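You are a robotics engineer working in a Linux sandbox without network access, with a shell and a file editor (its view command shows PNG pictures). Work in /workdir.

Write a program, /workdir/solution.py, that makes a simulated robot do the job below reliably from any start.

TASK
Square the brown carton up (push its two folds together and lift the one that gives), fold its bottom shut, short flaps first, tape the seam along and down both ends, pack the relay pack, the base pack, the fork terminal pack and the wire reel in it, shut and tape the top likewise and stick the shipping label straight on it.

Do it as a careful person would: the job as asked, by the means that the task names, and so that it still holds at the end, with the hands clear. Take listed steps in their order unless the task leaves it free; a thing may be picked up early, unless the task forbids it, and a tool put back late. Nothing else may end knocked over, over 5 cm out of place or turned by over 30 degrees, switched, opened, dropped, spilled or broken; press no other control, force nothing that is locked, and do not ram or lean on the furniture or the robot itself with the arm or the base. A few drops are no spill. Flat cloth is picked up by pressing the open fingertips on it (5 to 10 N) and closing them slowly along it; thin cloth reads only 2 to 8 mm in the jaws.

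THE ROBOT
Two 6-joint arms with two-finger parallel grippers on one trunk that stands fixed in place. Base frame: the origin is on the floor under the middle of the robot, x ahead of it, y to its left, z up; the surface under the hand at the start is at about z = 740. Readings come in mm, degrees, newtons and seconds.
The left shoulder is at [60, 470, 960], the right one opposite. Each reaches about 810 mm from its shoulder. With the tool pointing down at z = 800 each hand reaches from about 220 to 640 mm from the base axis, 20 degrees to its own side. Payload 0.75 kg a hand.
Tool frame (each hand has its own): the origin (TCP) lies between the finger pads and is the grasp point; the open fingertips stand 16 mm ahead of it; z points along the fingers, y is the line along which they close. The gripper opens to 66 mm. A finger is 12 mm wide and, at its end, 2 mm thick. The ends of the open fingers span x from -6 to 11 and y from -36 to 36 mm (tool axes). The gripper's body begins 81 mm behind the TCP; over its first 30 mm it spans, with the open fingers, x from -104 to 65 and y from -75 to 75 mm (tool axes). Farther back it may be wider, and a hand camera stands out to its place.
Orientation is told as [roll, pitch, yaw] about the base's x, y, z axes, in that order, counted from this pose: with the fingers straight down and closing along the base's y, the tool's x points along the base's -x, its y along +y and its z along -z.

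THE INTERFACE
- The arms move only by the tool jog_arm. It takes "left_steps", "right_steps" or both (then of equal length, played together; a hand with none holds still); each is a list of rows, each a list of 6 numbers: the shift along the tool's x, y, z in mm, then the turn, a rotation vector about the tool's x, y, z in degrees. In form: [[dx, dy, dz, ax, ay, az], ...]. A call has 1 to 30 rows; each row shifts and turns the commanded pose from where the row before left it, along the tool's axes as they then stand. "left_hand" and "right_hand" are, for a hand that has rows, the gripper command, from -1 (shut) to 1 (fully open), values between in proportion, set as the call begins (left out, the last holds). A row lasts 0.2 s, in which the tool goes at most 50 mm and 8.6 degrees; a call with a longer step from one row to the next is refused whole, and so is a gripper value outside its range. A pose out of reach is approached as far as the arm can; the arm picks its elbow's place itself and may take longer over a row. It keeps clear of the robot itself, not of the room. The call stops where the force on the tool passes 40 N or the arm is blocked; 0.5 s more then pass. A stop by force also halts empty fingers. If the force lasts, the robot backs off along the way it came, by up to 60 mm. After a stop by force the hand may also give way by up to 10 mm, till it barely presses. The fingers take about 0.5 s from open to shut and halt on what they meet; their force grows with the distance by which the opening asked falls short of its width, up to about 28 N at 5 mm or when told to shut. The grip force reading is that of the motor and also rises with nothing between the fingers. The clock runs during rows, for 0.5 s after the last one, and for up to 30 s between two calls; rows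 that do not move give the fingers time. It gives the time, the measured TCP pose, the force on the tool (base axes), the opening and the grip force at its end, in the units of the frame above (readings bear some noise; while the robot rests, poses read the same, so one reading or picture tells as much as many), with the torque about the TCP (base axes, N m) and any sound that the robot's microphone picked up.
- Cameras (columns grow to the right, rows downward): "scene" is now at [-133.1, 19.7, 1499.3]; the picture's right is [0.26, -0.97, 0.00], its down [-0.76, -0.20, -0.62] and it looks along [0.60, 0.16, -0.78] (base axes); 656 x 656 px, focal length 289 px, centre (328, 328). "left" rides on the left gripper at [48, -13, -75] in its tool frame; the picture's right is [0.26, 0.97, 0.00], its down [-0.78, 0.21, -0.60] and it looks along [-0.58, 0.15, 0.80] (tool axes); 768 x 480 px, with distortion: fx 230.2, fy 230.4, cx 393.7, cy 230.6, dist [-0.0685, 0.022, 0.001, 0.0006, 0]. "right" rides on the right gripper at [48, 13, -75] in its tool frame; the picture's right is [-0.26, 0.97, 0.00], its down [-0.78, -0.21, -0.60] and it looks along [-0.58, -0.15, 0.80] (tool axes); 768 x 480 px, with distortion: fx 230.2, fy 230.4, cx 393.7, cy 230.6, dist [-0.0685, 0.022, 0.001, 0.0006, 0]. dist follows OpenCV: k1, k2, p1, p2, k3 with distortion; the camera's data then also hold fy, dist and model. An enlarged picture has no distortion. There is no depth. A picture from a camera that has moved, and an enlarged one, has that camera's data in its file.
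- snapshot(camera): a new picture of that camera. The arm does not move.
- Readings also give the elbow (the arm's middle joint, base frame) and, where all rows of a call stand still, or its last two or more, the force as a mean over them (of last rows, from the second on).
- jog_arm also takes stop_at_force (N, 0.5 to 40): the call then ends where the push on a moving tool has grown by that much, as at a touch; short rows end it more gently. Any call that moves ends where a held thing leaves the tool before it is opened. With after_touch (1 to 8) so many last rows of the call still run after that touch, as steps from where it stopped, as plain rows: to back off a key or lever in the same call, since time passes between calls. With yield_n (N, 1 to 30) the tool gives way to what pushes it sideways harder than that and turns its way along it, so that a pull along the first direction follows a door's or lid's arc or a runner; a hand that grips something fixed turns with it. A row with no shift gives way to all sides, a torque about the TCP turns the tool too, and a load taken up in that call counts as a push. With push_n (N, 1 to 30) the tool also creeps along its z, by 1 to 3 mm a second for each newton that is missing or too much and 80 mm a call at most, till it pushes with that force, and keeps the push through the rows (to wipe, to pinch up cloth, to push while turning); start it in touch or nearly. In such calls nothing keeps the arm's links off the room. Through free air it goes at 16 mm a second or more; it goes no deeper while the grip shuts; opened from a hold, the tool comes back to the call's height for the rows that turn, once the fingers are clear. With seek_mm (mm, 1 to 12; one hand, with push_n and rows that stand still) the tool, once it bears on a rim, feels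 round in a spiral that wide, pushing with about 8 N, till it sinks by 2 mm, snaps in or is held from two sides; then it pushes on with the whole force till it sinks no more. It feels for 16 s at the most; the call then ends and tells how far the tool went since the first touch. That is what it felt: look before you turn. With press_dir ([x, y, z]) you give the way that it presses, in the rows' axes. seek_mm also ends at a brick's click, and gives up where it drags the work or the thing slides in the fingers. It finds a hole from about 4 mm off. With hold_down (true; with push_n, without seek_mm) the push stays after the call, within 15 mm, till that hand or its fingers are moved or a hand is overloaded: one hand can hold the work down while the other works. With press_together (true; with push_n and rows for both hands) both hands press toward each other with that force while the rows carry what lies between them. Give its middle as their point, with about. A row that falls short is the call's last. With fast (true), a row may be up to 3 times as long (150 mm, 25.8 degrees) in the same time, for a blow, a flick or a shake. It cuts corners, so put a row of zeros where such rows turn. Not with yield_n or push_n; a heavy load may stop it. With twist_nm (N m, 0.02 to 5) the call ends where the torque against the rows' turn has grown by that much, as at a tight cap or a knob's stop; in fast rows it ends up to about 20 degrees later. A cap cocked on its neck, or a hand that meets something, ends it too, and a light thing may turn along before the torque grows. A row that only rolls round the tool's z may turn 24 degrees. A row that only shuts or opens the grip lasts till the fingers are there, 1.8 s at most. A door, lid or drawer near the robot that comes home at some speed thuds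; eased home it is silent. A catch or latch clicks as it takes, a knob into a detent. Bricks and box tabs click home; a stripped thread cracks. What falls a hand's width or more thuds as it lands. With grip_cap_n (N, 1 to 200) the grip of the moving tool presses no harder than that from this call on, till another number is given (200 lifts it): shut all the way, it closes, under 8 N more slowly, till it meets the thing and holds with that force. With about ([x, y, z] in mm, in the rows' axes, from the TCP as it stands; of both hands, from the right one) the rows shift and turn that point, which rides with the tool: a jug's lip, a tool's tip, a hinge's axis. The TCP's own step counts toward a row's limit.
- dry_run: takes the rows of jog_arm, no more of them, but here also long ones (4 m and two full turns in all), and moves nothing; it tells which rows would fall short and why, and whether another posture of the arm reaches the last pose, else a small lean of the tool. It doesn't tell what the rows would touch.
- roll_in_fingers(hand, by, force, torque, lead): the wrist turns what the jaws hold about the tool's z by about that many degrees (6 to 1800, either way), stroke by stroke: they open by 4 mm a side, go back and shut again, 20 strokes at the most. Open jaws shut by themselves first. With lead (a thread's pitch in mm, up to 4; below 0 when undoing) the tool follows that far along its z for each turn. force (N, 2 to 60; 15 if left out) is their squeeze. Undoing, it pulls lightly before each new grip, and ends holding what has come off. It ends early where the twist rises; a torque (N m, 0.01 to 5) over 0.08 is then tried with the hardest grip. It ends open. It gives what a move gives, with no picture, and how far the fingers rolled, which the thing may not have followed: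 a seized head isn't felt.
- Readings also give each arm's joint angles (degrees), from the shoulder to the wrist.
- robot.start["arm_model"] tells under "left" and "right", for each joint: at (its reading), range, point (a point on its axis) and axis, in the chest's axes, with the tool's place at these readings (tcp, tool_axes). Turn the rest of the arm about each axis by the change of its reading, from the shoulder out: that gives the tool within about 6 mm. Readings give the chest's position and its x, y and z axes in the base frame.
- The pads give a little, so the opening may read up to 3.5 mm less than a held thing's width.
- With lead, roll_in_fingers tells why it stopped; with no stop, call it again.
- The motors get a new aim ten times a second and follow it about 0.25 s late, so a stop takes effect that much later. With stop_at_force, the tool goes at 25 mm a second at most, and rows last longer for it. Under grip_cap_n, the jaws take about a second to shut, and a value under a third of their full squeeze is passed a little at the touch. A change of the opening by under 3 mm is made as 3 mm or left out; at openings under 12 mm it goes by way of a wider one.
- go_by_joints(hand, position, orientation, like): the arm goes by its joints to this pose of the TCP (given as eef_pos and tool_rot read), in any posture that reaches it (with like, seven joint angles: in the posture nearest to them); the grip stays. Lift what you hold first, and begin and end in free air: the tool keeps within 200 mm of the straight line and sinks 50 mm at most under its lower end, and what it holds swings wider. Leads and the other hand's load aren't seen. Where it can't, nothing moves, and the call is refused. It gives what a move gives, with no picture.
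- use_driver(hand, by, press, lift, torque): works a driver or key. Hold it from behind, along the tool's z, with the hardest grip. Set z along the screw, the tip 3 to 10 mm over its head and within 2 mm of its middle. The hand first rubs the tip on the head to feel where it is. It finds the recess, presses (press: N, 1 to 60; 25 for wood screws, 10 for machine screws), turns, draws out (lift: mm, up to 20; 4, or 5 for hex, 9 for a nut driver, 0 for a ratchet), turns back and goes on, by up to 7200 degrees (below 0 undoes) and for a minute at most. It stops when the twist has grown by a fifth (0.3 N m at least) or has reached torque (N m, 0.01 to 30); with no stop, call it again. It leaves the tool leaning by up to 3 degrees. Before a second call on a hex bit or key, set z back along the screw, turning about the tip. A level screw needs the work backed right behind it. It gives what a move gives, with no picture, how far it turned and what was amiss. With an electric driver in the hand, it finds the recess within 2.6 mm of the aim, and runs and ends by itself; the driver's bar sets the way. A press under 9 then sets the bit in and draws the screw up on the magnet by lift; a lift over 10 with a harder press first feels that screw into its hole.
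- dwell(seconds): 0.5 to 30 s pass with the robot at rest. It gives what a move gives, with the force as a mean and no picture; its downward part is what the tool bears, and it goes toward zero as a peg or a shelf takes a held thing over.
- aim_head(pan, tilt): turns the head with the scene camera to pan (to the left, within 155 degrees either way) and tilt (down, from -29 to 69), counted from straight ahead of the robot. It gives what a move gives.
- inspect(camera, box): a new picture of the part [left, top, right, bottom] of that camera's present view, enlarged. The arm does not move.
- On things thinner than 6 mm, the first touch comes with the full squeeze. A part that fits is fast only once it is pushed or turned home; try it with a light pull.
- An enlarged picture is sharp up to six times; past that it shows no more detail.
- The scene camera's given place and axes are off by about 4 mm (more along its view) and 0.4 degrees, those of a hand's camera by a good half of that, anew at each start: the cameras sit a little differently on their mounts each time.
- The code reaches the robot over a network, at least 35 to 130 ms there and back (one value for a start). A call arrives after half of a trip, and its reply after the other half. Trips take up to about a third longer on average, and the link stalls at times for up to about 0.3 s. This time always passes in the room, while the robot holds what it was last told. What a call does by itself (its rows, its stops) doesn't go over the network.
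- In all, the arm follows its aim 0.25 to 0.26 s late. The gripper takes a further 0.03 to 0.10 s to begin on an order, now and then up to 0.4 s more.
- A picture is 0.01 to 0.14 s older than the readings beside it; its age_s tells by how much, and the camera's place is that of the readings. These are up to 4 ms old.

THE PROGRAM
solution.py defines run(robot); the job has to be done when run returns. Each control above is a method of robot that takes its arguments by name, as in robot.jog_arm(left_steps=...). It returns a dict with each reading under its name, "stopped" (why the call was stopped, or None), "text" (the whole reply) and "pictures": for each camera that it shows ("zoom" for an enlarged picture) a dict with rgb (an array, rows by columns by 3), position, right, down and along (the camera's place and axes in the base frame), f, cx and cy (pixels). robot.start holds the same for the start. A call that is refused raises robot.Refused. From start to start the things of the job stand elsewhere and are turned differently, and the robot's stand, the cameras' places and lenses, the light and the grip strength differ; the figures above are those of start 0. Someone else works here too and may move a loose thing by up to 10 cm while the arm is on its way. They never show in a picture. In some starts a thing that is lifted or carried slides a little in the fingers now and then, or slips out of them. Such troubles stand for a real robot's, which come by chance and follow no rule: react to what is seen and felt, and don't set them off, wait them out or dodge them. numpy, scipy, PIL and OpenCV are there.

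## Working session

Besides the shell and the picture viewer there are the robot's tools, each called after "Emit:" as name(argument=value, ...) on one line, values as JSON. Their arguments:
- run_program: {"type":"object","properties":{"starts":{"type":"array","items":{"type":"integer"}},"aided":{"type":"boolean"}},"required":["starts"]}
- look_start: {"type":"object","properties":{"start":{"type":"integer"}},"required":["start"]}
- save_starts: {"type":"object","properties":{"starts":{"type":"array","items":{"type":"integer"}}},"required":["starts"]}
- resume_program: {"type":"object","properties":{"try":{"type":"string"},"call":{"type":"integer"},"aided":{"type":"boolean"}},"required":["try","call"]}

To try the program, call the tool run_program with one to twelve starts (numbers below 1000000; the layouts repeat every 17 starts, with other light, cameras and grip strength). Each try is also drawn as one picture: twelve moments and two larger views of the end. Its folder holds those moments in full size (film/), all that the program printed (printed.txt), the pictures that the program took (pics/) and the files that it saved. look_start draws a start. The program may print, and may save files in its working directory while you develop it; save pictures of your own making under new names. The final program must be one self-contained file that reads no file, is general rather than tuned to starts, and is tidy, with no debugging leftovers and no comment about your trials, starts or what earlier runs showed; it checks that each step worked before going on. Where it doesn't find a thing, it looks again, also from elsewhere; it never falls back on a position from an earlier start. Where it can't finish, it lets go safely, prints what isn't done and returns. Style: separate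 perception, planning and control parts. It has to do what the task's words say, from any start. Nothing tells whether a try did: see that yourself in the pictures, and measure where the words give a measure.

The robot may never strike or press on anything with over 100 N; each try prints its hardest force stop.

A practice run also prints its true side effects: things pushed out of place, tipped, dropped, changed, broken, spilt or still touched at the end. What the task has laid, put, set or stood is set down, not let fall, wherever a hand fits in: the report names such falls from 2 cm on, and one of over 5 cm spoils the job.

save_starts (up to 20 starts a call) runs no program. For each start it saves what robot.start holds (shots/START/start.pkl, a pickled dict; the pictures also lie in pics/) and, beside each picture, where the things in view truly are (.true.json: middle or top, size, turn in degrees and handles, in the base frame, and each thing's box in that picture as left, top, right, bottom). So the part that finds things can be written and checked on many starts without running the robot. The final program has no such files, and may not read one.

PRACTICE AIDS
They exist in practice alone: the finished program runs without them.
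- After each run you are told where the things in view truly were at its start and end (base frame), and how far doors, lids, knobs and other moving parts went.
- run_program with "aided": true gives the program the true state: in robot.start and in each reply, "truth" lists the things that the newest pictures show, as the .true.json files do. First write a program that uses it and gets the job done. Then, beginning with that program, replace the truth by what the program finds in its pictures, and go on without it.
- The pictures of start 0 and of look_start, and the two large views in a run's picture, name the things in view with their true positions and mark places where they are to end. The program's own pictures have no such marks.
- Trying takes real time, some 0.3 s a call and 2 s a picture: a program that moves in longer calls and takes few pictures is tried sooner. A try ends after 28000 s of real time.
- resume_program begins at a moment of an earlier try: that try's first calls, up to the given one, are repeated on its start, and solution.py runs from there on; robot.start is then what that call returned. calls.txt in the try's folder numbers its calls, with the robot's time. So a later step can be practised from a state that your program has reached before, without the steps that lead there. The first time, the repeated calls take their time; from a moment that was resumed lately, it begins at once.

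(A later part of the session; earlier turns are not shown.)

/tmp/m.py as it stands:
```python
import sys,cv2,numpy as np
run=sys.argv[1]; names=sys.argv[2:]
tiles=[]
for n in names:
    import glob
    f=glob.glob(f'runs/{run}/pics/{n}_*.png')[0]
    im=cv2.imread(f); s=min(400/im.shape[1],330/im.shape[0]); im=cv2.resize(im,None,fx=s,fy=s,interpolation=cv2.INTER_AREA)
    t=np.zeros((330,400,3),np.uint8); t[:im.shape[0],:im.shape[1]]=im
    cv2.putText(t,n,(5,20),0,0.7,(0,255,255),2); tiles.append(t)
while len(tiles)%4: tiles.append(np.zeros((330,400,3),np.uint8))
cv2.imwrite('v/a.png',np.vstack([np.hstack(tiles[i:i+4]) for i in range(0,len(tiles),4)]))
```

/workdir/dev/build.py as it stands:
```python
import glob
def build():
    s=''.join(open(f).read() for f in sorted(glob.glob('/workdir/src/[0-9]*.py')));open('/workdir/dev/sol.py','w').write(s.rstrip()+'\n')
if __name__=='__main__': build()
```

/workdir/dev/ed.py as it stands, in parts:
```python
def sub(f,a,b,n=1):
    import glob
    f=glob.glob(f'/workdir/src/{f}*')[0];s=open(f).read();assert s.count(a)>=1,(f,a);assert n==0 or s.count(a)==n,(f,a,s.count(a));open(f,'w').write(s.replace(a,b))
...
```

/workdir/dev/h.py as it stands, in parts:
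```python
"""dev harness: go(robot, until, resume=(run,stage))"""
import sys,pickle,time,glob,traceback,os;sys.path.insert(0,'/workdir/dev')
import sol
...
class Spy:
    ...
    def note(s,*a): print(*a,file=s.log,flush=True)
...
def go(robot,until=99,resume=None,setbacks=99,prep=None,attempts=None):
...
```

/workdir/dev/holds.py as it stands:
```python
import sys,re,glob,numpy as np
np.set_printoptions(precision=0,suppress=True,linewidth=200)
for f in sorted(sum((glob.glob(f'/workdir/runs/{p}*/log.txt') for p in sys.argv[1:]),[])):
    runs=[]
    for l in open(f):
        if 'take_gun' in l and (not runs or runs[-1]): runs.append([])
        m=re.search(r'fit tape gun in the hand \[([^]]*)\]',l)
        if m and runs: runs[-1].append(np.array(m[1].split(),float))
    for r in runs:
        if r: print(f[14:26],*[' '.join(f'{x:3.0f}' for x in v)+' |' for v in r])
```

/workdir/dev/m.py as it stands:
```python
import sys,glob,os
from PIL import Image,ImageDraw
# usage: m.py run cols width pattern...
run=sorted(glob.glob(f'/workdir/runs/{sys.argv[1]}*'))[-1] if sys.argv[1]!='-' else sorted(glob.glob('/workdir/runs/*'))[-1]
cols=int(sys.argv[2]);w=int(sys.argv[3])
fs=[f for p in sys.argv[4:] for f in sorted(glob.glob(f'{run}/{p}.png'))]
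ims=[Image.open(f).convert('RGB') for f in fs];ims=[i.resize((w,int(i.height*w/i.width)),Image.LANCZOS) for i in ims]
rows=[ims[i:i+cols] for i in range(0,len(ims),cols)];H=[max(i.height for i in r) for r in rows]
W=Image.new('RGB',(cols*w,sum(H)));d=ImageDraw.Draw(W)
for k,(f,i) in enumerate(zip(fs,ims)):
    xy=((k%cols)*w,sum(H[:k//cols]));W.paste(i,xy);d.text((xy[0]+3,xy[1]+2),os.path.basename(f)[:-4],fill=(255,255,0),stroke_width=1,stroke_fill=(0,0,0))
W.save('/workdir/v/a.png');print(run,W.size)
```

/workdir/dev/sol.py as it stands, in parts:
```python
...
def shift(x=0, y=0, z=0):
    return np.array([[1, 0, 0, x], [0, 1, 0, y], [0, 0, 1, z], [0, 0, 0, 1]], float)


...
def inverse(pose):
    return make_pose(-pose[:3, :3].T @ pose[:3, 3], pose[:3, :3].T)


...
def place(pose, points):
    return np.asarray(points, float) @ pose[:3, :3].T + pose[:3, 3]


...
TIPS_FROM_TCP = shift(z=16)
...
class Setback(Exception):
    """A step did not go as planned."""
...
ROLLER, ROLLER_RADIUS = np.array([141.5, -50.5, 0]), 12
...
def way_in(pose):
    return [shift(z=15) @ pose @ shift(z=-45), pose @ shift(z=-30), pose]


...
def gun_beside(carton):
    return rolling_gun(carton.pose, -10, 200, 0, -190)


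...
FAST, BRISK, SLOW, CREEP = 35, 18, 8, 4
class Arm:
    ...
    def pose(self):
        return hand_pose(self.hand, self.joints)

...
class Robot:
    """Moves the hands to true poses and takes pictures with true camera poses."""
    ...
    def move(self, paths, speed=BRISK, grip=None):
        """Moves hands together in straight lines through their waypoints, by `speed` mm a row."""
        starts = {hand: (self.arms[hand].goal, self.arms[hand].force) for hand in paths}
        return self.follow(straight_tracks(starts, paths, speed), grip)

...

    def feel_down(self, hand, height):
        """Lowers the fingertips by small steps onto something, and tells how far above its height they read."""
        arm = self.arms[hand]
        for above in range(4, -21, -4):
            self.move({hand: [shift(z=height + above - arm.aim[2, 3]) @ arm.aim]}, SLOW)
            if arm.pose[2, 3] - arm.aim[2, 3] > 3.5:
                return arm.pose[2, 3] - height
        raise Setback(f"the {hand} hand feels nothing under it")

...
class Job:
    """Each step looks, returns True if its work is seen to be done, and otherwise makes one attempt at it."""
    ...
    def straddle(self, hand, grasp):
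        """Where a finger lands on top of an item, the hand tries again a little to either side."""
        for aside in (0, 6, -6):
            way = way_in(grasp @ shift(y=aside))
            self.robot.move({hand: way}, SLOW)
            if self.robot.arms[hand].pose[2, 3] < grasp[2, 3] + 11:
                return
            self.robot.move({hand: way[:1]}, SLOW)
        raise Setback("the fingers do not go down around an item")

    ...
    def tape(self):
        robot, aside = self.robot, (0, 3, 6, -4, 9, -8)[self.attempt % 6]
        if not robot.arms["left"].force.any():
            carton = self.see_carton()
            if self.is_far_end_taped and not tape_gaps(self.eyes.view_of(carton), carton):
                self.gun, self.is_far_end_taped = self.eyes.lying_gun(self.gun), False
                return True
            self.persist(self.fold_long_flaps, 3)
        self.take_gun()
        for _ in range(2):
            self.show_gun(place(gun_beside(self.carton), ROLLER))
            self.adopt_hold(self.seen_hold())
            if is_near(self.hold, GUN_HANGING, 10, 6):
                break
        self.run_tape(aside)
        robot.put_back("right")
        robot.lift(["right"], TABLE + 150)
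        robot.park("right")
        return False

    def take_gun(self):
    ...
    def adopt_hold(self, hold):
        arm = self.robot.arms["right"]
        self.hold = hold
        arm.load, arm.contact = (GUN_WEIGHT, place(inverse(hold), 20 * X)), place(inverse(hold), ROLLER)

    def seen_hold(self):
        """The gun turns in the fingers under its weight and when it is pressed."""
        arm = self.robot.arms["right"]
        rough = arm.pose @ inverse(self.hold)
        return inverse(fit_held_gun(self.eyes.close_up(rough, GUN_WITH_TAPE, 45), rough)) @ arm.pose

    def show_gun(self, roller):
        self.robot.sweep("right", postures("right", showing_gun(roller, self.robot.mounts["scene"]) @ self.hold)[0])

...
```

View /workdir/v/a.png

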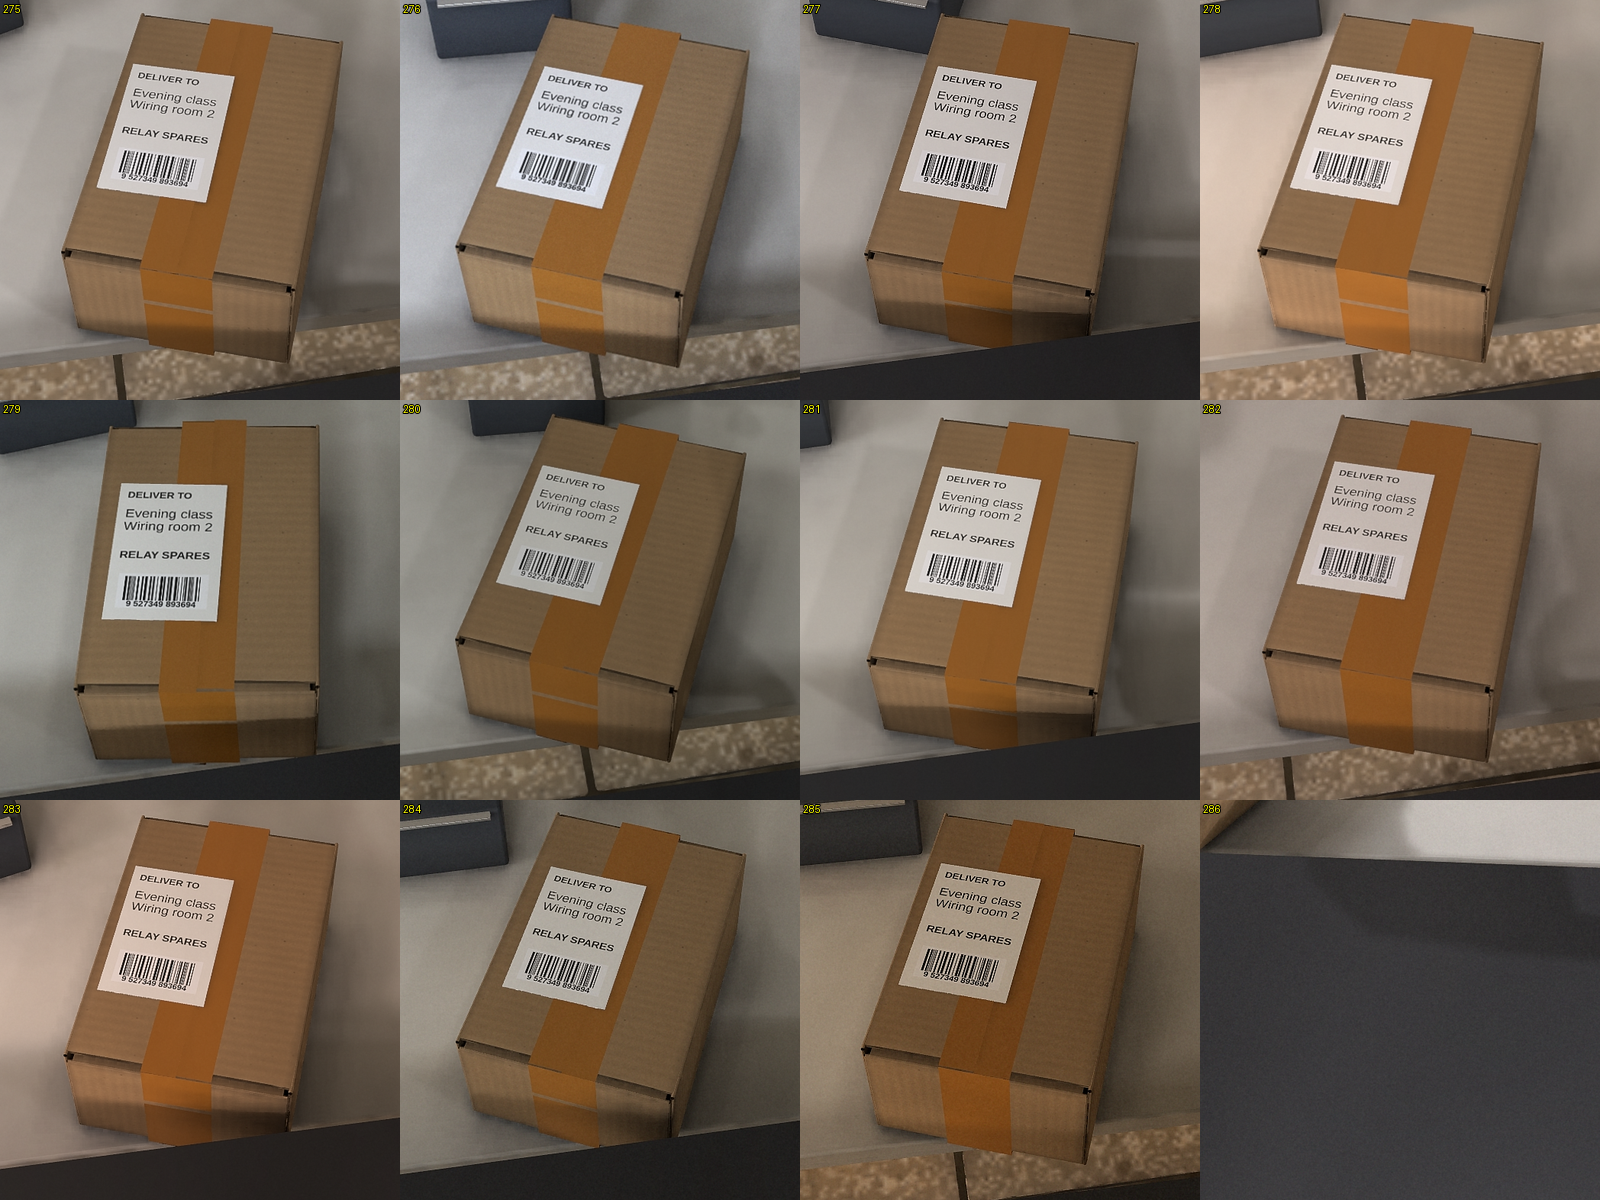

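View /workdir/runs/132_start279/film.png

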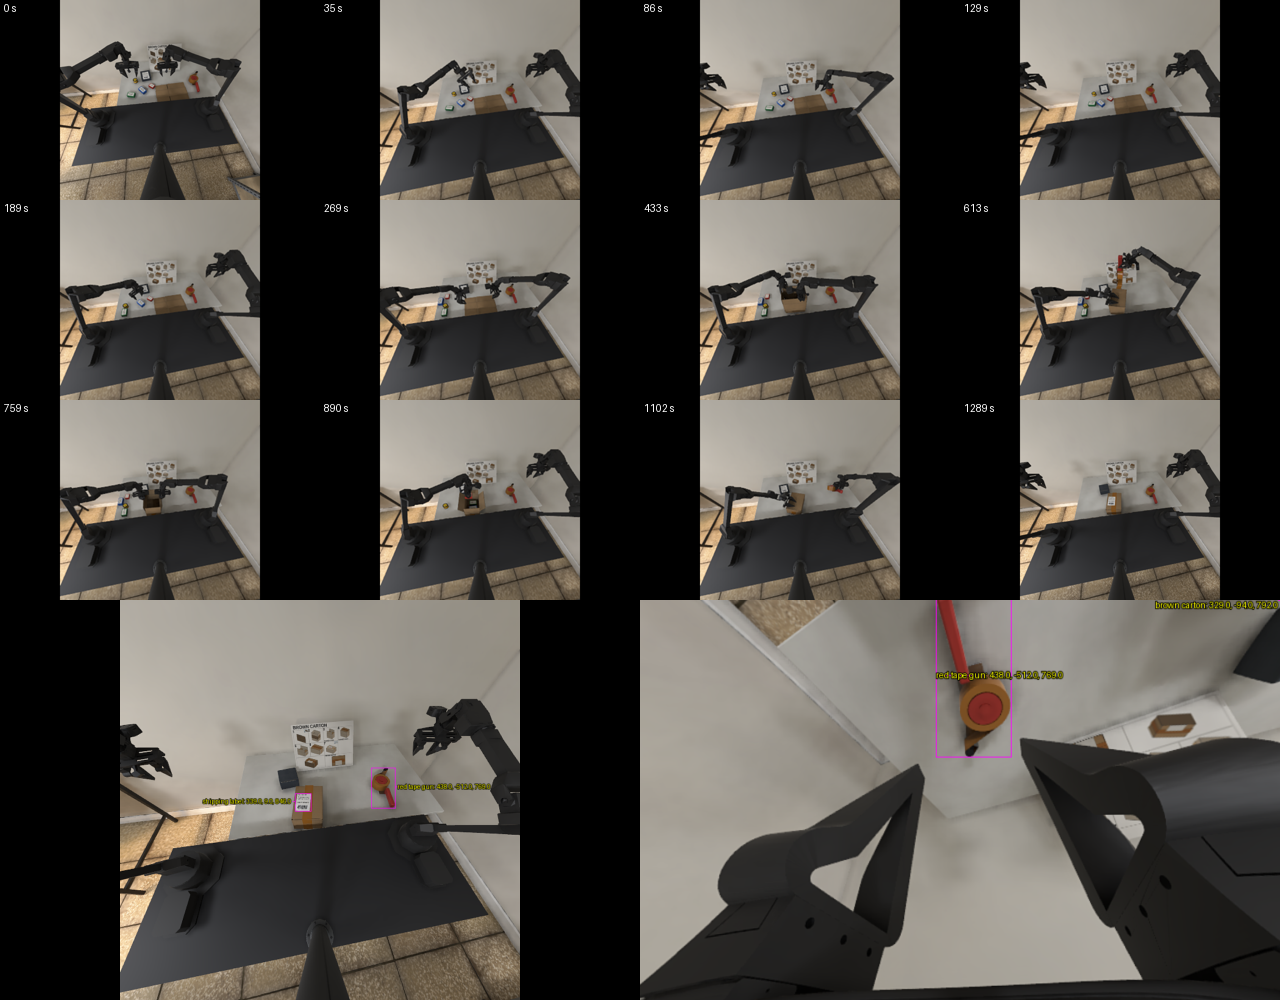

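```bash
cd /workdir; cat > /tmp/d.py <<'E'
import sys
run,a,b=sys.argv[1],int(sys.argv[2]),int(sys.argv[3])
L=[l.split() for l in open(f'runs/{run}/calls.txt')]
print(run,' '.join(f"{L[i][0]}{L[i][3][0]}:{float(L[i][1])-float(L[i-1][1]):.1f}" for i in range(len(L)) if L[i][0].isdigit() and a<=int(L[i][0])<=b))
E
python3 /tmp/d.py 133_start286 270 288; python3 /tmp/d.py 133_start286 550 572;python3 /tmp/d.py 132_start286 280 312; python3 /tmp/d.py 132_start286 489 510; python3 /tmp/d.py 132_start286 528 558; for r in 123_start266:368 123_start273:659 124_start266:400; do grep -B12 -A3 "^${r#*:} " runs/${r%:*}/log.txt | cut -c1-170 | sed 's/C\[.*//' ; echo; done
```

```text
133_start286 270i:0.4 271g:2.1 272j:1.8 273j:1.1 274i:0.1 275j:3.3 276j:1.3 277j:1.4 278j:1.4 279j:1.6 280j:1.1 281j:3.6 282j:4.2 283j:1.3 284j:2.2 285j:6.6 286j:3.4 287i:0.1 288j:2.0
133_start286 550i:0.0 551i:0.7 552g:2.2 553j:1.8 554j:1.2 555i:0.0 556j:3.5 557j:1.4 558j:1.3 559j:1.4 560j:1.5 561j:1.2 562j:1.4 563j:3.5 564j:4.2 565j:1.3 566j:2.2 567j:6.6 568j:3.8 569i:0.0 570j:2.5 571i:0.1 572j:2.1
132_start286 280j:1.4 281j:1.7 282j:1.2 283j:3.8 284j:4.2 285j:1.3 286j:2.2 287j:6.5 288j:3.2 289i:0.0 290j:1.8 291i:0.1 292j:1.8 293j:3.4 294i:0.0 295j:2.4 296j:3.0 297j:1.1 298j:2.0 299j:3.3 300j:3.6 301j:2.2 302i:0.0 303j:6.2 304j:1.4 305j:1.1 306j:2.5 307j:2.8 308j:4.1 309j:1.6 310j:6.5 311j:1.2 312j:2.7
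132_start286 489i:0.1 490i:0.1 491g:1.8 492j:1.7 493i:0.1 494j:3.0 495j:1.4 496j:1.3 497j:1.4 498j:1.3 499j:1.7 500j:3.6 501j:4.2 502j:1.3 503j:1.8 504j:1.6 505j:3.5 506g:1.8 507g:2.3 508j:1.3 509j:2.6 510g:1.5
132_start286 528i:0.0 529i:0.2 530g:2.1 531j:1.7 532i:0.1 533j:3.0 534j:1.3 535j:1.4 536j:1.3 537j:1.4 538j:1.7 539j:3.6 540j:4.2 541j:1.3 542j:2.2 543j:6.6 544j:4.9 545i:0.1 546j:2.0 547i:0.0 548j:1.6 549j:3.8 550i:0.0 551j:2.7 552j:2.9 553j:2.4 554j:1.3 555j:3.6 556g:1.8 557g:2.2 558j:1.4
357 t788 jog_ take_gun:2255  r[ 488 -628   72] o56 F[-1  0 -2] fb=91 ft=2 kb=90 kt=1 kw=89 lb=95 lw=89 rb=94
358 t788 insp take_gun:2256  
   fit tape gun [ 530.6 -600.7   13.5] 0.84 0.94
359 t791 jog_ take_gun:2259  r[ 489 -629    5] o56 F[0 0 0] fb=91 ft=2 kb=90 kt=1 kw=89 lb=95 lw=89 rb=93
360 t792 jog_ take_gun:2259  r[ 490 -629    1] o56 F[ 5 -2 -2] fb=91 ft=2 kb=90 kt=1 kw=89 lb=95 lw=89 rb=93
361 t794 jog_ take_gun:2259  r[ 492 -630    1] o56 F[0 0 3] fb=91 ft=2 kb=90 kt=1 kw=89 lb=95 lw=89 rb=93
362 t795 jog_ take_gun:2260  r[ 490 -629   13] o56 F[ 4 -2 -1] fb=91 ft=2 kb=90 kt=1 kw=89 lb=95 lw=89 rb=93
363 t796 jog_ take_gun:2261  r[ 490 -628   13] o56 F[ 4 -1  0] fb=91 ft=2 kb=90 kt=1 kw=89 lb=95 lw=89 rb=93
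364 t798 jog_ take_gun:2261  r[ 489 -629   13] o56 F[0 0 0] fb=91 ft=2 kb=90 kt=1 kw=89 lb=95 lw=89 rb=93
365 t799 jog_ take_gun:2261  r[ 487 -627   11] o56 F[-2  0 -1] fb=91 ft=2 kb=90 kt=1 kw=89 lb=95 lw=89 rb=93
366 t800 jog_ take_gun:2261  r[ 488 -628   12] o56 F[1 0 0] fb=91 ft=2 kb=90 kt=1 kw=89 lb=95 lw=89 rb=93
367 t804 jog_ take_gun:2262  r[ 489 -627   12] o22 F[ 1 -2  0] fb=91 ft=2 kb=90 kt=1 kw=89 lb=95 lw=89 rb=93
368 t807 jog_ take_gun:2264  r[ 495 -627  110] o0 F[ 6 -2  1] rol[ 462 -419 -132] q[  3  54 -39] TRUE[ 469 -433 -155] d4 lean85/4 fb=90 ft=2 kb=90 kt=1 kw=89 lb=95 lw=89 
SETBACK something slipped from the fingers
369 t808 jog_ back_off:1965  l[274 -99 187] o66 F[0 0 0] fb=90 ft=2 kb=90 kt=1 kw=89 lb=95 lw=89 rb=93
370 t811 jog_ back_off:1965  l[278 -76 305] o66 F[-2  2 -2] fb=90 ft=2 kb=90 kt=1 kw=89 lb=95 lw=89 rb=93

   fit tape gun [ 472.9 -500.8   13.4] 0.85 0.92
649 t1503 jog_ take_gun:2254  r[ 433 -527   72] o56 F[3 1 0] 
650 t1504 jog_ take_gun:2255  r[ 431 -527   71] o56 F[ 4  0 -2] 
651 t1504 insp take_gun:2256  
   fit tape gun [ 473.  -500.6   13.5] 0.75 0.91
652 t1507 jog_ take_gun:2259  r[ 429 -527    6] o56 F[-2  0  0] 
653 t1509 jog_ take_gun:2259  r[ 427 -526   -1] o56 F[-1  1 -1] 
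654 t1510 jog_ take_gun:2259  r[ 428 -527   -2] o56 F[-1  0  3] 
655 t1512 jog_ take_gun:2259  r[ 429 -527   -1] o56 F[-7  0 14] 
656 t1513 jog_ take_gun:2260  r[ 429 -528   11] o56 F[ 1  0 -1] 
657 t1515 jog_ take_gun:2261  r[ 431 -528   10] o56 F[ 1 -1  0] 
658 t1518 jog_ take_gun:2262  r[ 431 -528   10] o22 F[-3  0  0] 
659 t1521 jog_ take_gun:2264  r[ 435 -527   96] o0 F[0 0 0] rol[ 411 -345  -74] q[  5  42 -29] TRUE[ 418 -359  -81] d1 lean85/4 
SETBACK something slipped from the fingers
660 t1523 jog_ back_off:1965  l[280 -46 111] o66 F[-1  1  1] 
661 t1526 jog_ back_off:1965  l[290 -24 305] o66 F[ 2 -1  0] 

   fit carton [ 326.5 -101.2  -14.8   88.6   90.    84.5   90.    84.2] 0.65 0.99
390 t797 insp take_gun:2251  
   fit tape gun [ 527.8 -600.    13.7] 0.89 0.93
392 t802 jog_ take_gun:2254  r[ 486 -626   73] o56 F[-2  0  0] 
393 t802 insp take_gun:2256  
   fit tape gun [ 528.  -599.9   13.7] 0.84 0.93
394 t806 jog_ take_gun:2259  r[ 487 -626    6] o56 F[2 0 0] 
395 t807 jog_ take_gun:2259  r[ 487 -626    2] o56 F[ 2 -2 -1] 
396 t809 jog_ take_gun:2259  r[ 487 -626    0] o56 F[-2  1  2] 
397 t810 jog_ take_gun:2259  r[ 488 -627    0] o56 F[-3  0 10] 
398 t812 jog_ take_gun:2260  r[ 486 -627   12] o56 F[ 0  0 -1] 
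399 t815 jog_ take_gun:2262  r[ 486 -627   12] o22 F[0 0 0] 
400 t819 jog_ take_gun:2264  r[ 492 -627  112] o0 F[ 4 -1  0] rol[ 460 -417 -130] q[  3  54 -39] TRUE[ 463 -442 -154] d3 lean85/3 
SETBACK something slipped from the fingers
401 t820 jog_ back_off:1965  l[ 276 -100  187] o66 F[0 1 0] 
402 t823 jog_ back_off:1965  l[282 -77 305] o66 F[-1  3 -2] 
```

```bash
cd /workdir; python3 dev/holds.py 118 119 120 | cut -c1-39 | awk '{print $4}' | sort -n | uniq -c | tr '\n' ' '; sed -n 105,120p src/20_models.py; python3 - <<'E'
import difflib
def L(r): return [l.split() for l in open(f'/workdir/runs/{r}/calls.txt') if l[0].isdigit()]
a=L('132_start279');b=L('133_start279')
def S(x): return [f"{x[i][3][0]}{float(x[i][1])-float(x[i-1][1]):.0f}" for i in range(1,len(x))]
A,B=S(a),S(b)
for op,i1,i2,j1,j2 in difflib.SequenceMatcher(None,A,B,autojunk=False).get_opcodes():
    if op!='equal' and max(i2-i1,j2-j1)>=2: print(op,i1+2,A[i1:i2],j1+2,B[j1:j2])
E
```

```text
      1 -6       3 -5       3 -4       5 -3       6 -2       9 -1       9 -0       5 0      14 1      14 2       4 3       7 4       3 5 LABEL = box_shape(LABEL_LENGTH, LABEL_WIDTH, 0.2)
FED_LABEL = LABEL + FEEDER_HEIGHT * Z
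FEEDER = box_shape(118, 120, FEEDER_HEIGHT) + 26 * X

GUN_HEIGHT = 29
GUN_HANDLE = np.vstack([block((-154.5, -26), (-23, -8), (-13, 13)), block((-151, -29), (-26.5, -4.5), (-13, 13)),
                        block((-151, -29), (-23, -8), (-17, 17))])
GUN = shape_of(GUN_HANDLE, drum(34, 10.5, 52.2, (-25, 25), 32))
ROLLER, ROLLER_RADIUS = np.array([141.5, -50.5, 0]), 12
GUN_WITH_TAPE = shape_of(*GUN, np.vstack([drum(*ROLLER[:2], ROLLER_RADIUS, (-24, 24), 12),
                                          block((75,), (35,), (-24, 24))]))

HAND_BODY = np.vstack([block((-6, 11), (-36, 36), (0,)), block((-25, 25), (-75, 75), (-97, -127)),
                       block((-104,), (-22, 22), (-106, -151)), block((65,), (-20, 20), (-97,)),
                       block((-35, 35), (-35, 35), (-250,))])

replace 70 ['i0', 'i0', 'i0', 'i0', 'i0', 'i0', 'i0', 'i0'] 71 ['i1']
insert 84 [] 78 ['i0', 'i1', 'i0', 'i0', 'i0', 'i2']
delete 88 ['j3', 'j1'] 88 []
delete 91 ['g2', 'g2', 'i1', 'g4', 'j2', 'j1', 'i0', 'j3', 'j3', 'j4', 'j3', 'j2', 'j3', 'i0', 'i2', 'g3', 'j2', 'j1', 'j1', 'j1', 'j1', 'i0', 'j3'] 89 []
insert 126 [] 102 ['j4', 'j2', 'j2', 'j2', 'i0', 'i3', 'g4', 'j1', 'j1', 'i0', 'j4']
replace 133 ['g3'] 120 ['g4', 'j1', 'j1', 'j1', 'j1']
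insert 165 [] 156 ['j2', 'j2', 'j1', 'j2']
delete 170 ['j1', 'j1', 'j2', 'j1', 'j1'] 165 []
replace 197 ['i0', 'g1', 'g3'] 187 ['i1', 'g2', 'g4']
replace 210 ['j2', 'g1', 'g4'] 201 ['j3', 'g2', 'g3']
delete 266 ['j1', 'j1', 'j1'] 257 []
insert 361 [] 349 ['j2', 'g2', 'g2', 'j2', 'j2', 'j4', 'j5', 'd19', 'j2', 'j2', 'j3', 'g1', 'g3', 'g1', 'g3']
replace 362 ['i0'] 365 ['i1', 'i1']
delete 372 ['j3', 'j2'] 377 []
replace 379 ['i0', 'i0', 'i0', 'g2'] 382 ['i1', 'i1', 'i1', 'g3']
replace 397 ['i0', 'i0', 'i0', 'g2', 'j2', 'j1', 'i0', 'j3', 'j4', 'j7', 'j2', 'j3', 'j2', 'j2', 'j3', 'g2', 'g2', 'i0', 'i0', 'i0', 'i0'] 401 ['i1', 'i1', 'i1']
replace 426 ['j1', 'j4'] 413 ['j3']
insert 434 [] 420 ['i1', 'i1', 'i1', 'g5', 'j2']
insert 435 [] 426 ['j4', 'j3', 'j7', 'j3', 'j1', 'j4', 'j1', 'j2', 'j3', 'g2', 'g1']
replace 436 ['j2'] 438 ['i1', 'i0', 'j3']
replace 452 ['i1', 'g2'] 456 ['i2', 'g3']
replace 457 ['j4', 'd19'] 461 ['j5', 'd18']
replace 466 ['i0', 'g2'] 470 ['i1', 'g3']
insert 476 [] 480 ['j1', 'j1', 'j1', 'j1']
replace 511 ['j6', 'j1'] 520 ['j7']
replace 540 ['g1'] 547 ['g2', 'i0', 'i2']
replace 543 ['i0', 'i0', 'i0', 'g3'] 552 ['i1', 'g4']
insert 556 [] 563 ['j2', 'j5']
delete 557 ['j1', 'j5', 'j2'] 566 []
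```

```bash
cd /workdir; python3 /tmp/d.py 132_start279 78 200; echo; python3 /tmp/d.py 132_start279 345 440; echo; python3 /tmp/d.py 133_start279 78 150; grep -n "def from_step" -A8 src/10_geometry.py; grep -n "TIPS_FROM_TCP =" src/*.py
```

```text
132_start279 78i:0.1 79i:0.3 80i:0.1 81i:0.3 82i:0.1 83i:1.2 84g:3.6 85j:1.4 86j:1.1 87i:0.1 88j:3.2 89j:1.4 90j:4.0 91g:1.6 92g:2.3 93i:1.1 94g:3.5 95j:1.6 96j:1.1 97i:0.1 98j:3.4 99j:3.4 100j:4.4 101j:2.7 102j:1.5 103j:2.6 104i:0.1 105i:2.3 106g:3.2 107j:1.5 108j:1.2 109j:1.2 110j:1.1 111j:1.2 112i:0.1 113j:3.2 114j:3.4 115j:3.7 116j:1.8 117j:1.8 118j:2.6 119i:0.0 120i:2.7 121g:3.0 122j:1.3 123j:1.2 124i:0.1 125j:3.2 126j:3.6 127j:4.9 128j:2.7 129j:1.6 130j:2.6 131i:0.0 132i:3.9 133g:3.4 134j:1.3 135i:0.1 136j:3.4 137j:3.8 138j:5.8 139j:3.6 140j:1.5 141j:2.6 142i:0.1 143g:5.3 144g:1.0 145i:0.1 146i:0.3 147i:0.3 148i:0.3 149i:0.1 150g:2.7 151g:2.1 152j:2.4 153j:1.8 154j:1.3 155j:1.4 156j:1.8 157j:6.4 158j:2.7 159i:0.0 160i:0.2 161g:1.2 162g:1.1 163j:3.0 164j:1.1 165j:2.2 166j:1.4 167j:1.4 168j:2.0 169j:1.3 170j:1.4 171j:1.4 172j:2.4 173j:1.1 174j:1.2 175j:4.4 176j:3.0 177i:0.1 178j:6.7 179j:2.6 180d:12.6 181j:3.8 182i:0.0 183j:1.7 184g:1.6 185g:2.1 186g:1.3 187j:2.4 188j:7.1 189j:1.4 190i:0.1 191j:4.6 192j:4.0 193d:18.5 194j:6.6 195j:1.6 196i:0.1 197i:0.1 198g:1.4 199g:3.4 200g:1.5

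132_start279 345g:1.5 346g:3.1 347g:2.0 348j:1.3 349j:2.3 350j:4.6 351j:5.0 352d:18.5 353j:2.2 354j:2.0 355j:2.7 356g:1.3 357g:2.5 358g:1.4 359g:2.6 360i:0.1 361i:0.1 362i:0.2 363g:1.7 364j:1.9 365j:1.2 366i:0.1 367j:3.3 368j:3.6 369j:6.6 370j:3.7 371j:1.2 372j:3.0 373j:1.6 374j:2.4 375j:3.3 376g:1.8 377g:1.4 378i:0.1 379i:0.2 380i:0.1 381i:0.2 382g:2.1 383j:1.9 384i:0.1 385j:3.5 386j:3.3 387j:6.6 388j:2.8 389j:1.1 390j:3.2 391j:1.6 392j:2.4 393j:3.6 394g:1.7 395g:1.6 396i:0.1 397i:0.2 398i:0.1 399i:0.1 400g:2.1 401j:2.0 402j:1.2 403i:0.0 404j:3.4 405j:3.7 406j:6.6 407j:2.4 408j:3.0 409j:1.5 410j:2.4 411j:3.2 412g:1.7 413g:1.5 414i:0.0 415i:0.2 416i:0.1 417i:0.2 418g:2.7 419j:2.0 420j:1.1 421i:0.1 422j:3.2 423j:3.8 424j:6.6 425j:2.7 426j:1.2 427j:3.7 428j:1.5 429j:2.4 430j:3.4 431g:1.8 432g:1.4 433i:0.1 434i:0.2 435i:0.1 436j:2.0 437g:1.7 438g:1.7 439j:1.8 440j:2.2

133_start279 78i:0.4 79i:0.6 80i:0.5 81i:0.5 82i:0.4 83i:1.6 84g:3.8 85j:1.4 86j:1.2 87i:0.1 88j:3.7 89j:3.4 90j:3.8 91j:1.8 92j:1.5 93j:2.6 94i:0.1 95i:2.6 96g:3.6 97j:1.4 98j:1.2 99i:0.1 100j:3.5 101j:3.3 102j:3.8 103j:1.8 104j:1.8 105j:2.5 106i:0.1 107i:3.4 108g:3.5 109j:1.4 110j:1.1 111i:0.1 112j:3.5 113j:3.6 114j:4.8 115j:2.7 116j:1.6 117j:2.6 118i:0.1 119i:4.4 120g:3.7 121j:1.4 122j:1.1 123j:1.2 124j:1.2 125j:1.2 126i:0.0 127j:3.7 128j:3.8 129j:5.8 130j:3.5 131j:1.6 132j:2.6 133i:0.1 134g:5.6 135g:1.0 136i:0.1 137i:0.5 138i:0.6 139i:0.5 140i:0.4 141g:3.0 142g:2.1 143j:2.4 144j:1.8 145j:1.4 146j:1.4 147j:1.8 148j:6.4 149j:2.5 150i:0.1
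73:def from_step(step):
74-    """The pose that a shift and a rotation vector stand for."""
75-    return make_pose(step[:3], cv2.Rodrigues(np.radians(np.asarray(step[3:], float)))[0])
76-
77-
78-def step_between(start, end):
79-    """The shift and rotation vector, in the axes of one pose, that lead to another."""
80-    change = inverse(start) @ end
81-    return np.r_[change[:3, 3], Rotation.from_matrix(change[:3, :3]).as_rotvec(degrees=True)]
src/10_geometry.py:137:TIPS_FROM_TCP = shift(z=16)
```

```bash
cd /workdir; ls runs/132_start279/pics | grep png | sed -n 34,50p | tr '\n' ' '; python3 /tmp/m.py 132_start279 $(ls runs/132_start279/pics | grep png | sed -n 36,47p | cut -c1-3); sed -n '/^def way_in/,/^def /p' src/4*.py; sed -n 84,95p <(grep -v "^ \|^==" runs/133_start279/log.txt) | cut -c1-200; grep -E "^(85|86|88|89) " runs/133_start279/log.txt | cut -c1-200
```

```text
093_zoom.png 094_zoom.png 095_zoom.png 096_zoom.png 097_zoom.png 098_zoom.png 099_zoom.png 104_zoom.png 112_zoom.png 117_zoom.png 125_zoom.png 126_zoom.png 135_zoom.png 143_zoom.png 144_zoom.png 149_zoom.png 157_zoom.png def way_in(pose):
    return [shift(z=15) @ pose @ shift(z=-45), pose @ shift(z=-30), pose]


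def item_grasps(hand, thing, obstacles, leans=(0, -15, 15, -30, 30, -45, 45), tilts=(0, -10, 10, -20, 20)):
117 t198 jog_ make_room:2048  l[444 380 130] o66 F[-4  0 -2] kw=2
118 t198 insp find_item:2008  
119 t198 insp find_item:2008  
121 t207 jog_ take_item:2015  l[439  26  89] o66 F[-10  11   0] C[ 325 -124  742] y-88 t0 kw=2 lw=2
122 t208 jog_ take_item:2016  l[440  26  84] o66 F[ 6 -6  1] C[ 325 -124  742] y-88 t0 kw=2 lw=2
123 t210 jog_ take_item:2016  l[438  27  80] o66 F[ 12 -13   0] C[ 325 -124  742] y-88 t0 kw=2 lw=2
124 t211 jog_ take_item:2016  l[439  25  86] o66 F[ 10 -12   0] C[ 325 -124  742] y-88 t0 kw=2 lw=2
125 t212 jog_ take_item:2016  l[438  26  85] o66 F[  9 -10   0] C[ 325 -124  742] y-88 t0 kw=2 lw=2
126 t212 insp take_item:2017  
127 t216 jog_ straddle:2026  l[438  26  11] o66 F[ 7 -9 -1] C[ 325 -124  742] y-88 t0 kw=2 lw=2
128 t219 jog_ take_item:2020  l[438  26  13] o45 F[ 10 -11   1] C[ 325 -125  742] y-88 t0 kw=2 lw=2
129 t225 jog_ make_room:2045  l[514 314 104] o45 F[-6  2 -1] C[ 325 -125  742] y-88 t0 kw=2
85 t125 jog_ take_item:2015  l[336 267  85] o66 F[-1  2  0] kw=2 lw=2
86 t127 jog_ take_item:2016  l[336 265  85] o66 F[ 0  0 -1] kw=2 lw=2
88 t130 jog_ straddle:2026  l[335 265  15] o66 F[-3  3  0] kw=2 lw=2
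89 t134 jog_ take_item:2020  l[336 264  15] o51 F[1 0 0] kw=2 lw=2
```

View /workdir/v/a.png

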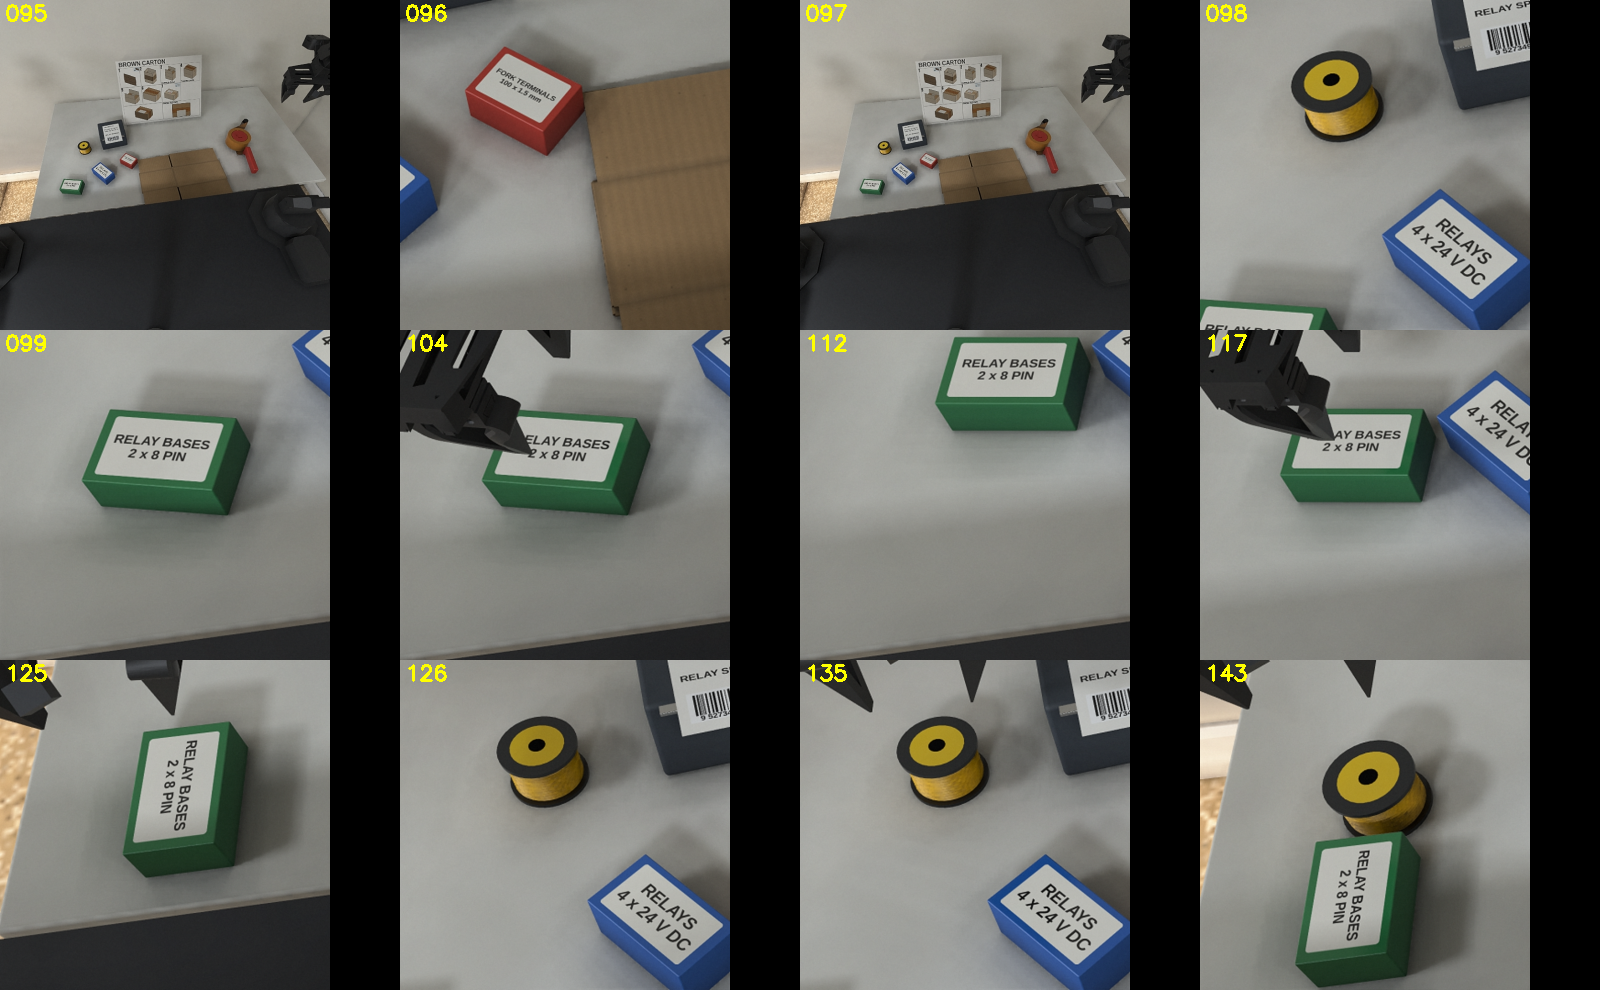

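```bash
cd /workdir; cat dev/ed.py; cat > /tmp/e.py <<'E'
import sys;sys.path.insert(0,'/workdir/dev')
from ed import *
sub('60','''            way = way_in(grasp @ shift(y=aside))
            self.robot.move({hand: way}, SLOW)
            if self.robot.arms[hand].pose[2, 3] < grasp[2, 3] + 11:
                return
            self.robot.move({hand: way[:1]}, SLOW)
''','''            *coming, around = way_in(grasp @ shift(y=aside))
            if robot.gets_down(hand, [*coming, around @ shift(z=-9)], 8) and robot.gets_down(hand, [around], 11):
                return
            robot.move({hand: coming[:1]}, SLOW)
''')
sub('60','''a little to either side."""
''','''a little to either side."""
        robot = self.robot
''')
sub('50','''    def feel_down(self, hand, height):
''','''    def gets_down(self, hand, path, slack):
        """Lowers a hand along a path and tells whether it got to the height of its end."""
        self.move({hand: path}, SLOW)
        return self.arms[hand].pose[2, 3] < path[-1][2, 3] + slack

    def feel_down(self, hand, height):
''')
sub('60','''        self.take_gun()
        for _ in range(2):
            self.show_gun(place(gun_beside(self.carton), ROLLER))
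            self.adopt_hold(self.seen_hold())
''','''        self.take_gun()
        self.check_hold()
        for _ in range(2):
            self.show_gun(place(gun_beside(self.carton), ROLLER))
            self.adopt_hold(self.check_hold())
''')
sub('60','''    def show_gun(self, roller):
''','''    def check_hold(self):
        """A handle that has slid toward the fingertips would soon drop out of them."""
        hold = self.seen_hold()
        if (hold @ inverse(TIPS_FROM_TCP))[2, 3] > 10 + self.attempt:
            raise Setback("the tape gun has slid in the fingers")
        return hold

    def show_gun(self, roller):
''')
E
python3 /tmp/e.py; python3 dev/build.py; python3 dev/lint.py
cat >> dev/h.py <<'E'
def shallow(job,spy):
    """log holds and descents; the first grasp of the gun is made 20 mm too high, as after a slide"""
    take,seen,down,left=Robot.take,Job.seen_hold,Robot.gets_down,[int(os.environ.get('N',1))]
    def mytake(self,hand,what,*a,**k):
        if what=='tape gun' and left[0]: left[0]-=1;self.move({hand:[shift(z=20)@self.arms[hand].aim]},SLOW);spy.note('   SHALLOW')
        return take(self,hand,what,*a,**k)
    def myseen(self):
        H=seen(self);spy.note('   HOLD',(H@inverse(TIPS_FROM_TCP))[:3,3],sys._getframe(2).f_lineno);return H
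    def mydown(self,hand,path,slack):
        r=down(self,hand,path,slack);spy.note('   DOWN',slack,round(self.arms[hand].pose[2,3]-path[-1][2,3],1));return r
    Robot.take,Job.seen_hold,Robot.gets_down=mytake,myseen,mydown
E
cat > solution.py <<'E'
import sys;sys.path.insert(0,'/workdir/dev')
import h
def run(robot): h.go(robot,setbacks=8,until=8,prep=h.shallow)
E
```

```text
def sub(f,a,b,n=1):
    import glob
    f=glob.glob(f'/workdir/src/{f}*')[0];s=open(f).read();assert s.count(a)>=1,(f,a);assert n==0 or s.count(a)==n,(f,a,s.count(a));open(f,'w').write(s.replace(a,b))
def put(f,name,text):
    """replace a top-level def or a method"""
    import glob,re
    f=glob.glob(f'/workdir/src/{f}*')[0];s=open(f).read();m=re.search(rf'^( *)def {name}\(',s,re.M);assert m,name;ind=len(m[1])
    L=s[m.start():].split('\n');k=1
    while k<len(L) and (not L[k].strip() or len(L[k])-len(L[k].lstrip())>ind): k+=1
    while not L[k-1].strip(): k-=1
    open(f,'w').write(s[:m.start()]+text.strip('\n')+'\n'+'\n'.join(L[k:]))
def add(f,text,method=False):
    import glob
    f=glob.glob(f'/workdir/src/{f}*')[0];s=open(f).read().rstrip('\n');open(f,'w').write(s+('\n\n' if method else '\n\n\n')+text.strip('\n')+'\n\n\n')
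2459 lines
```

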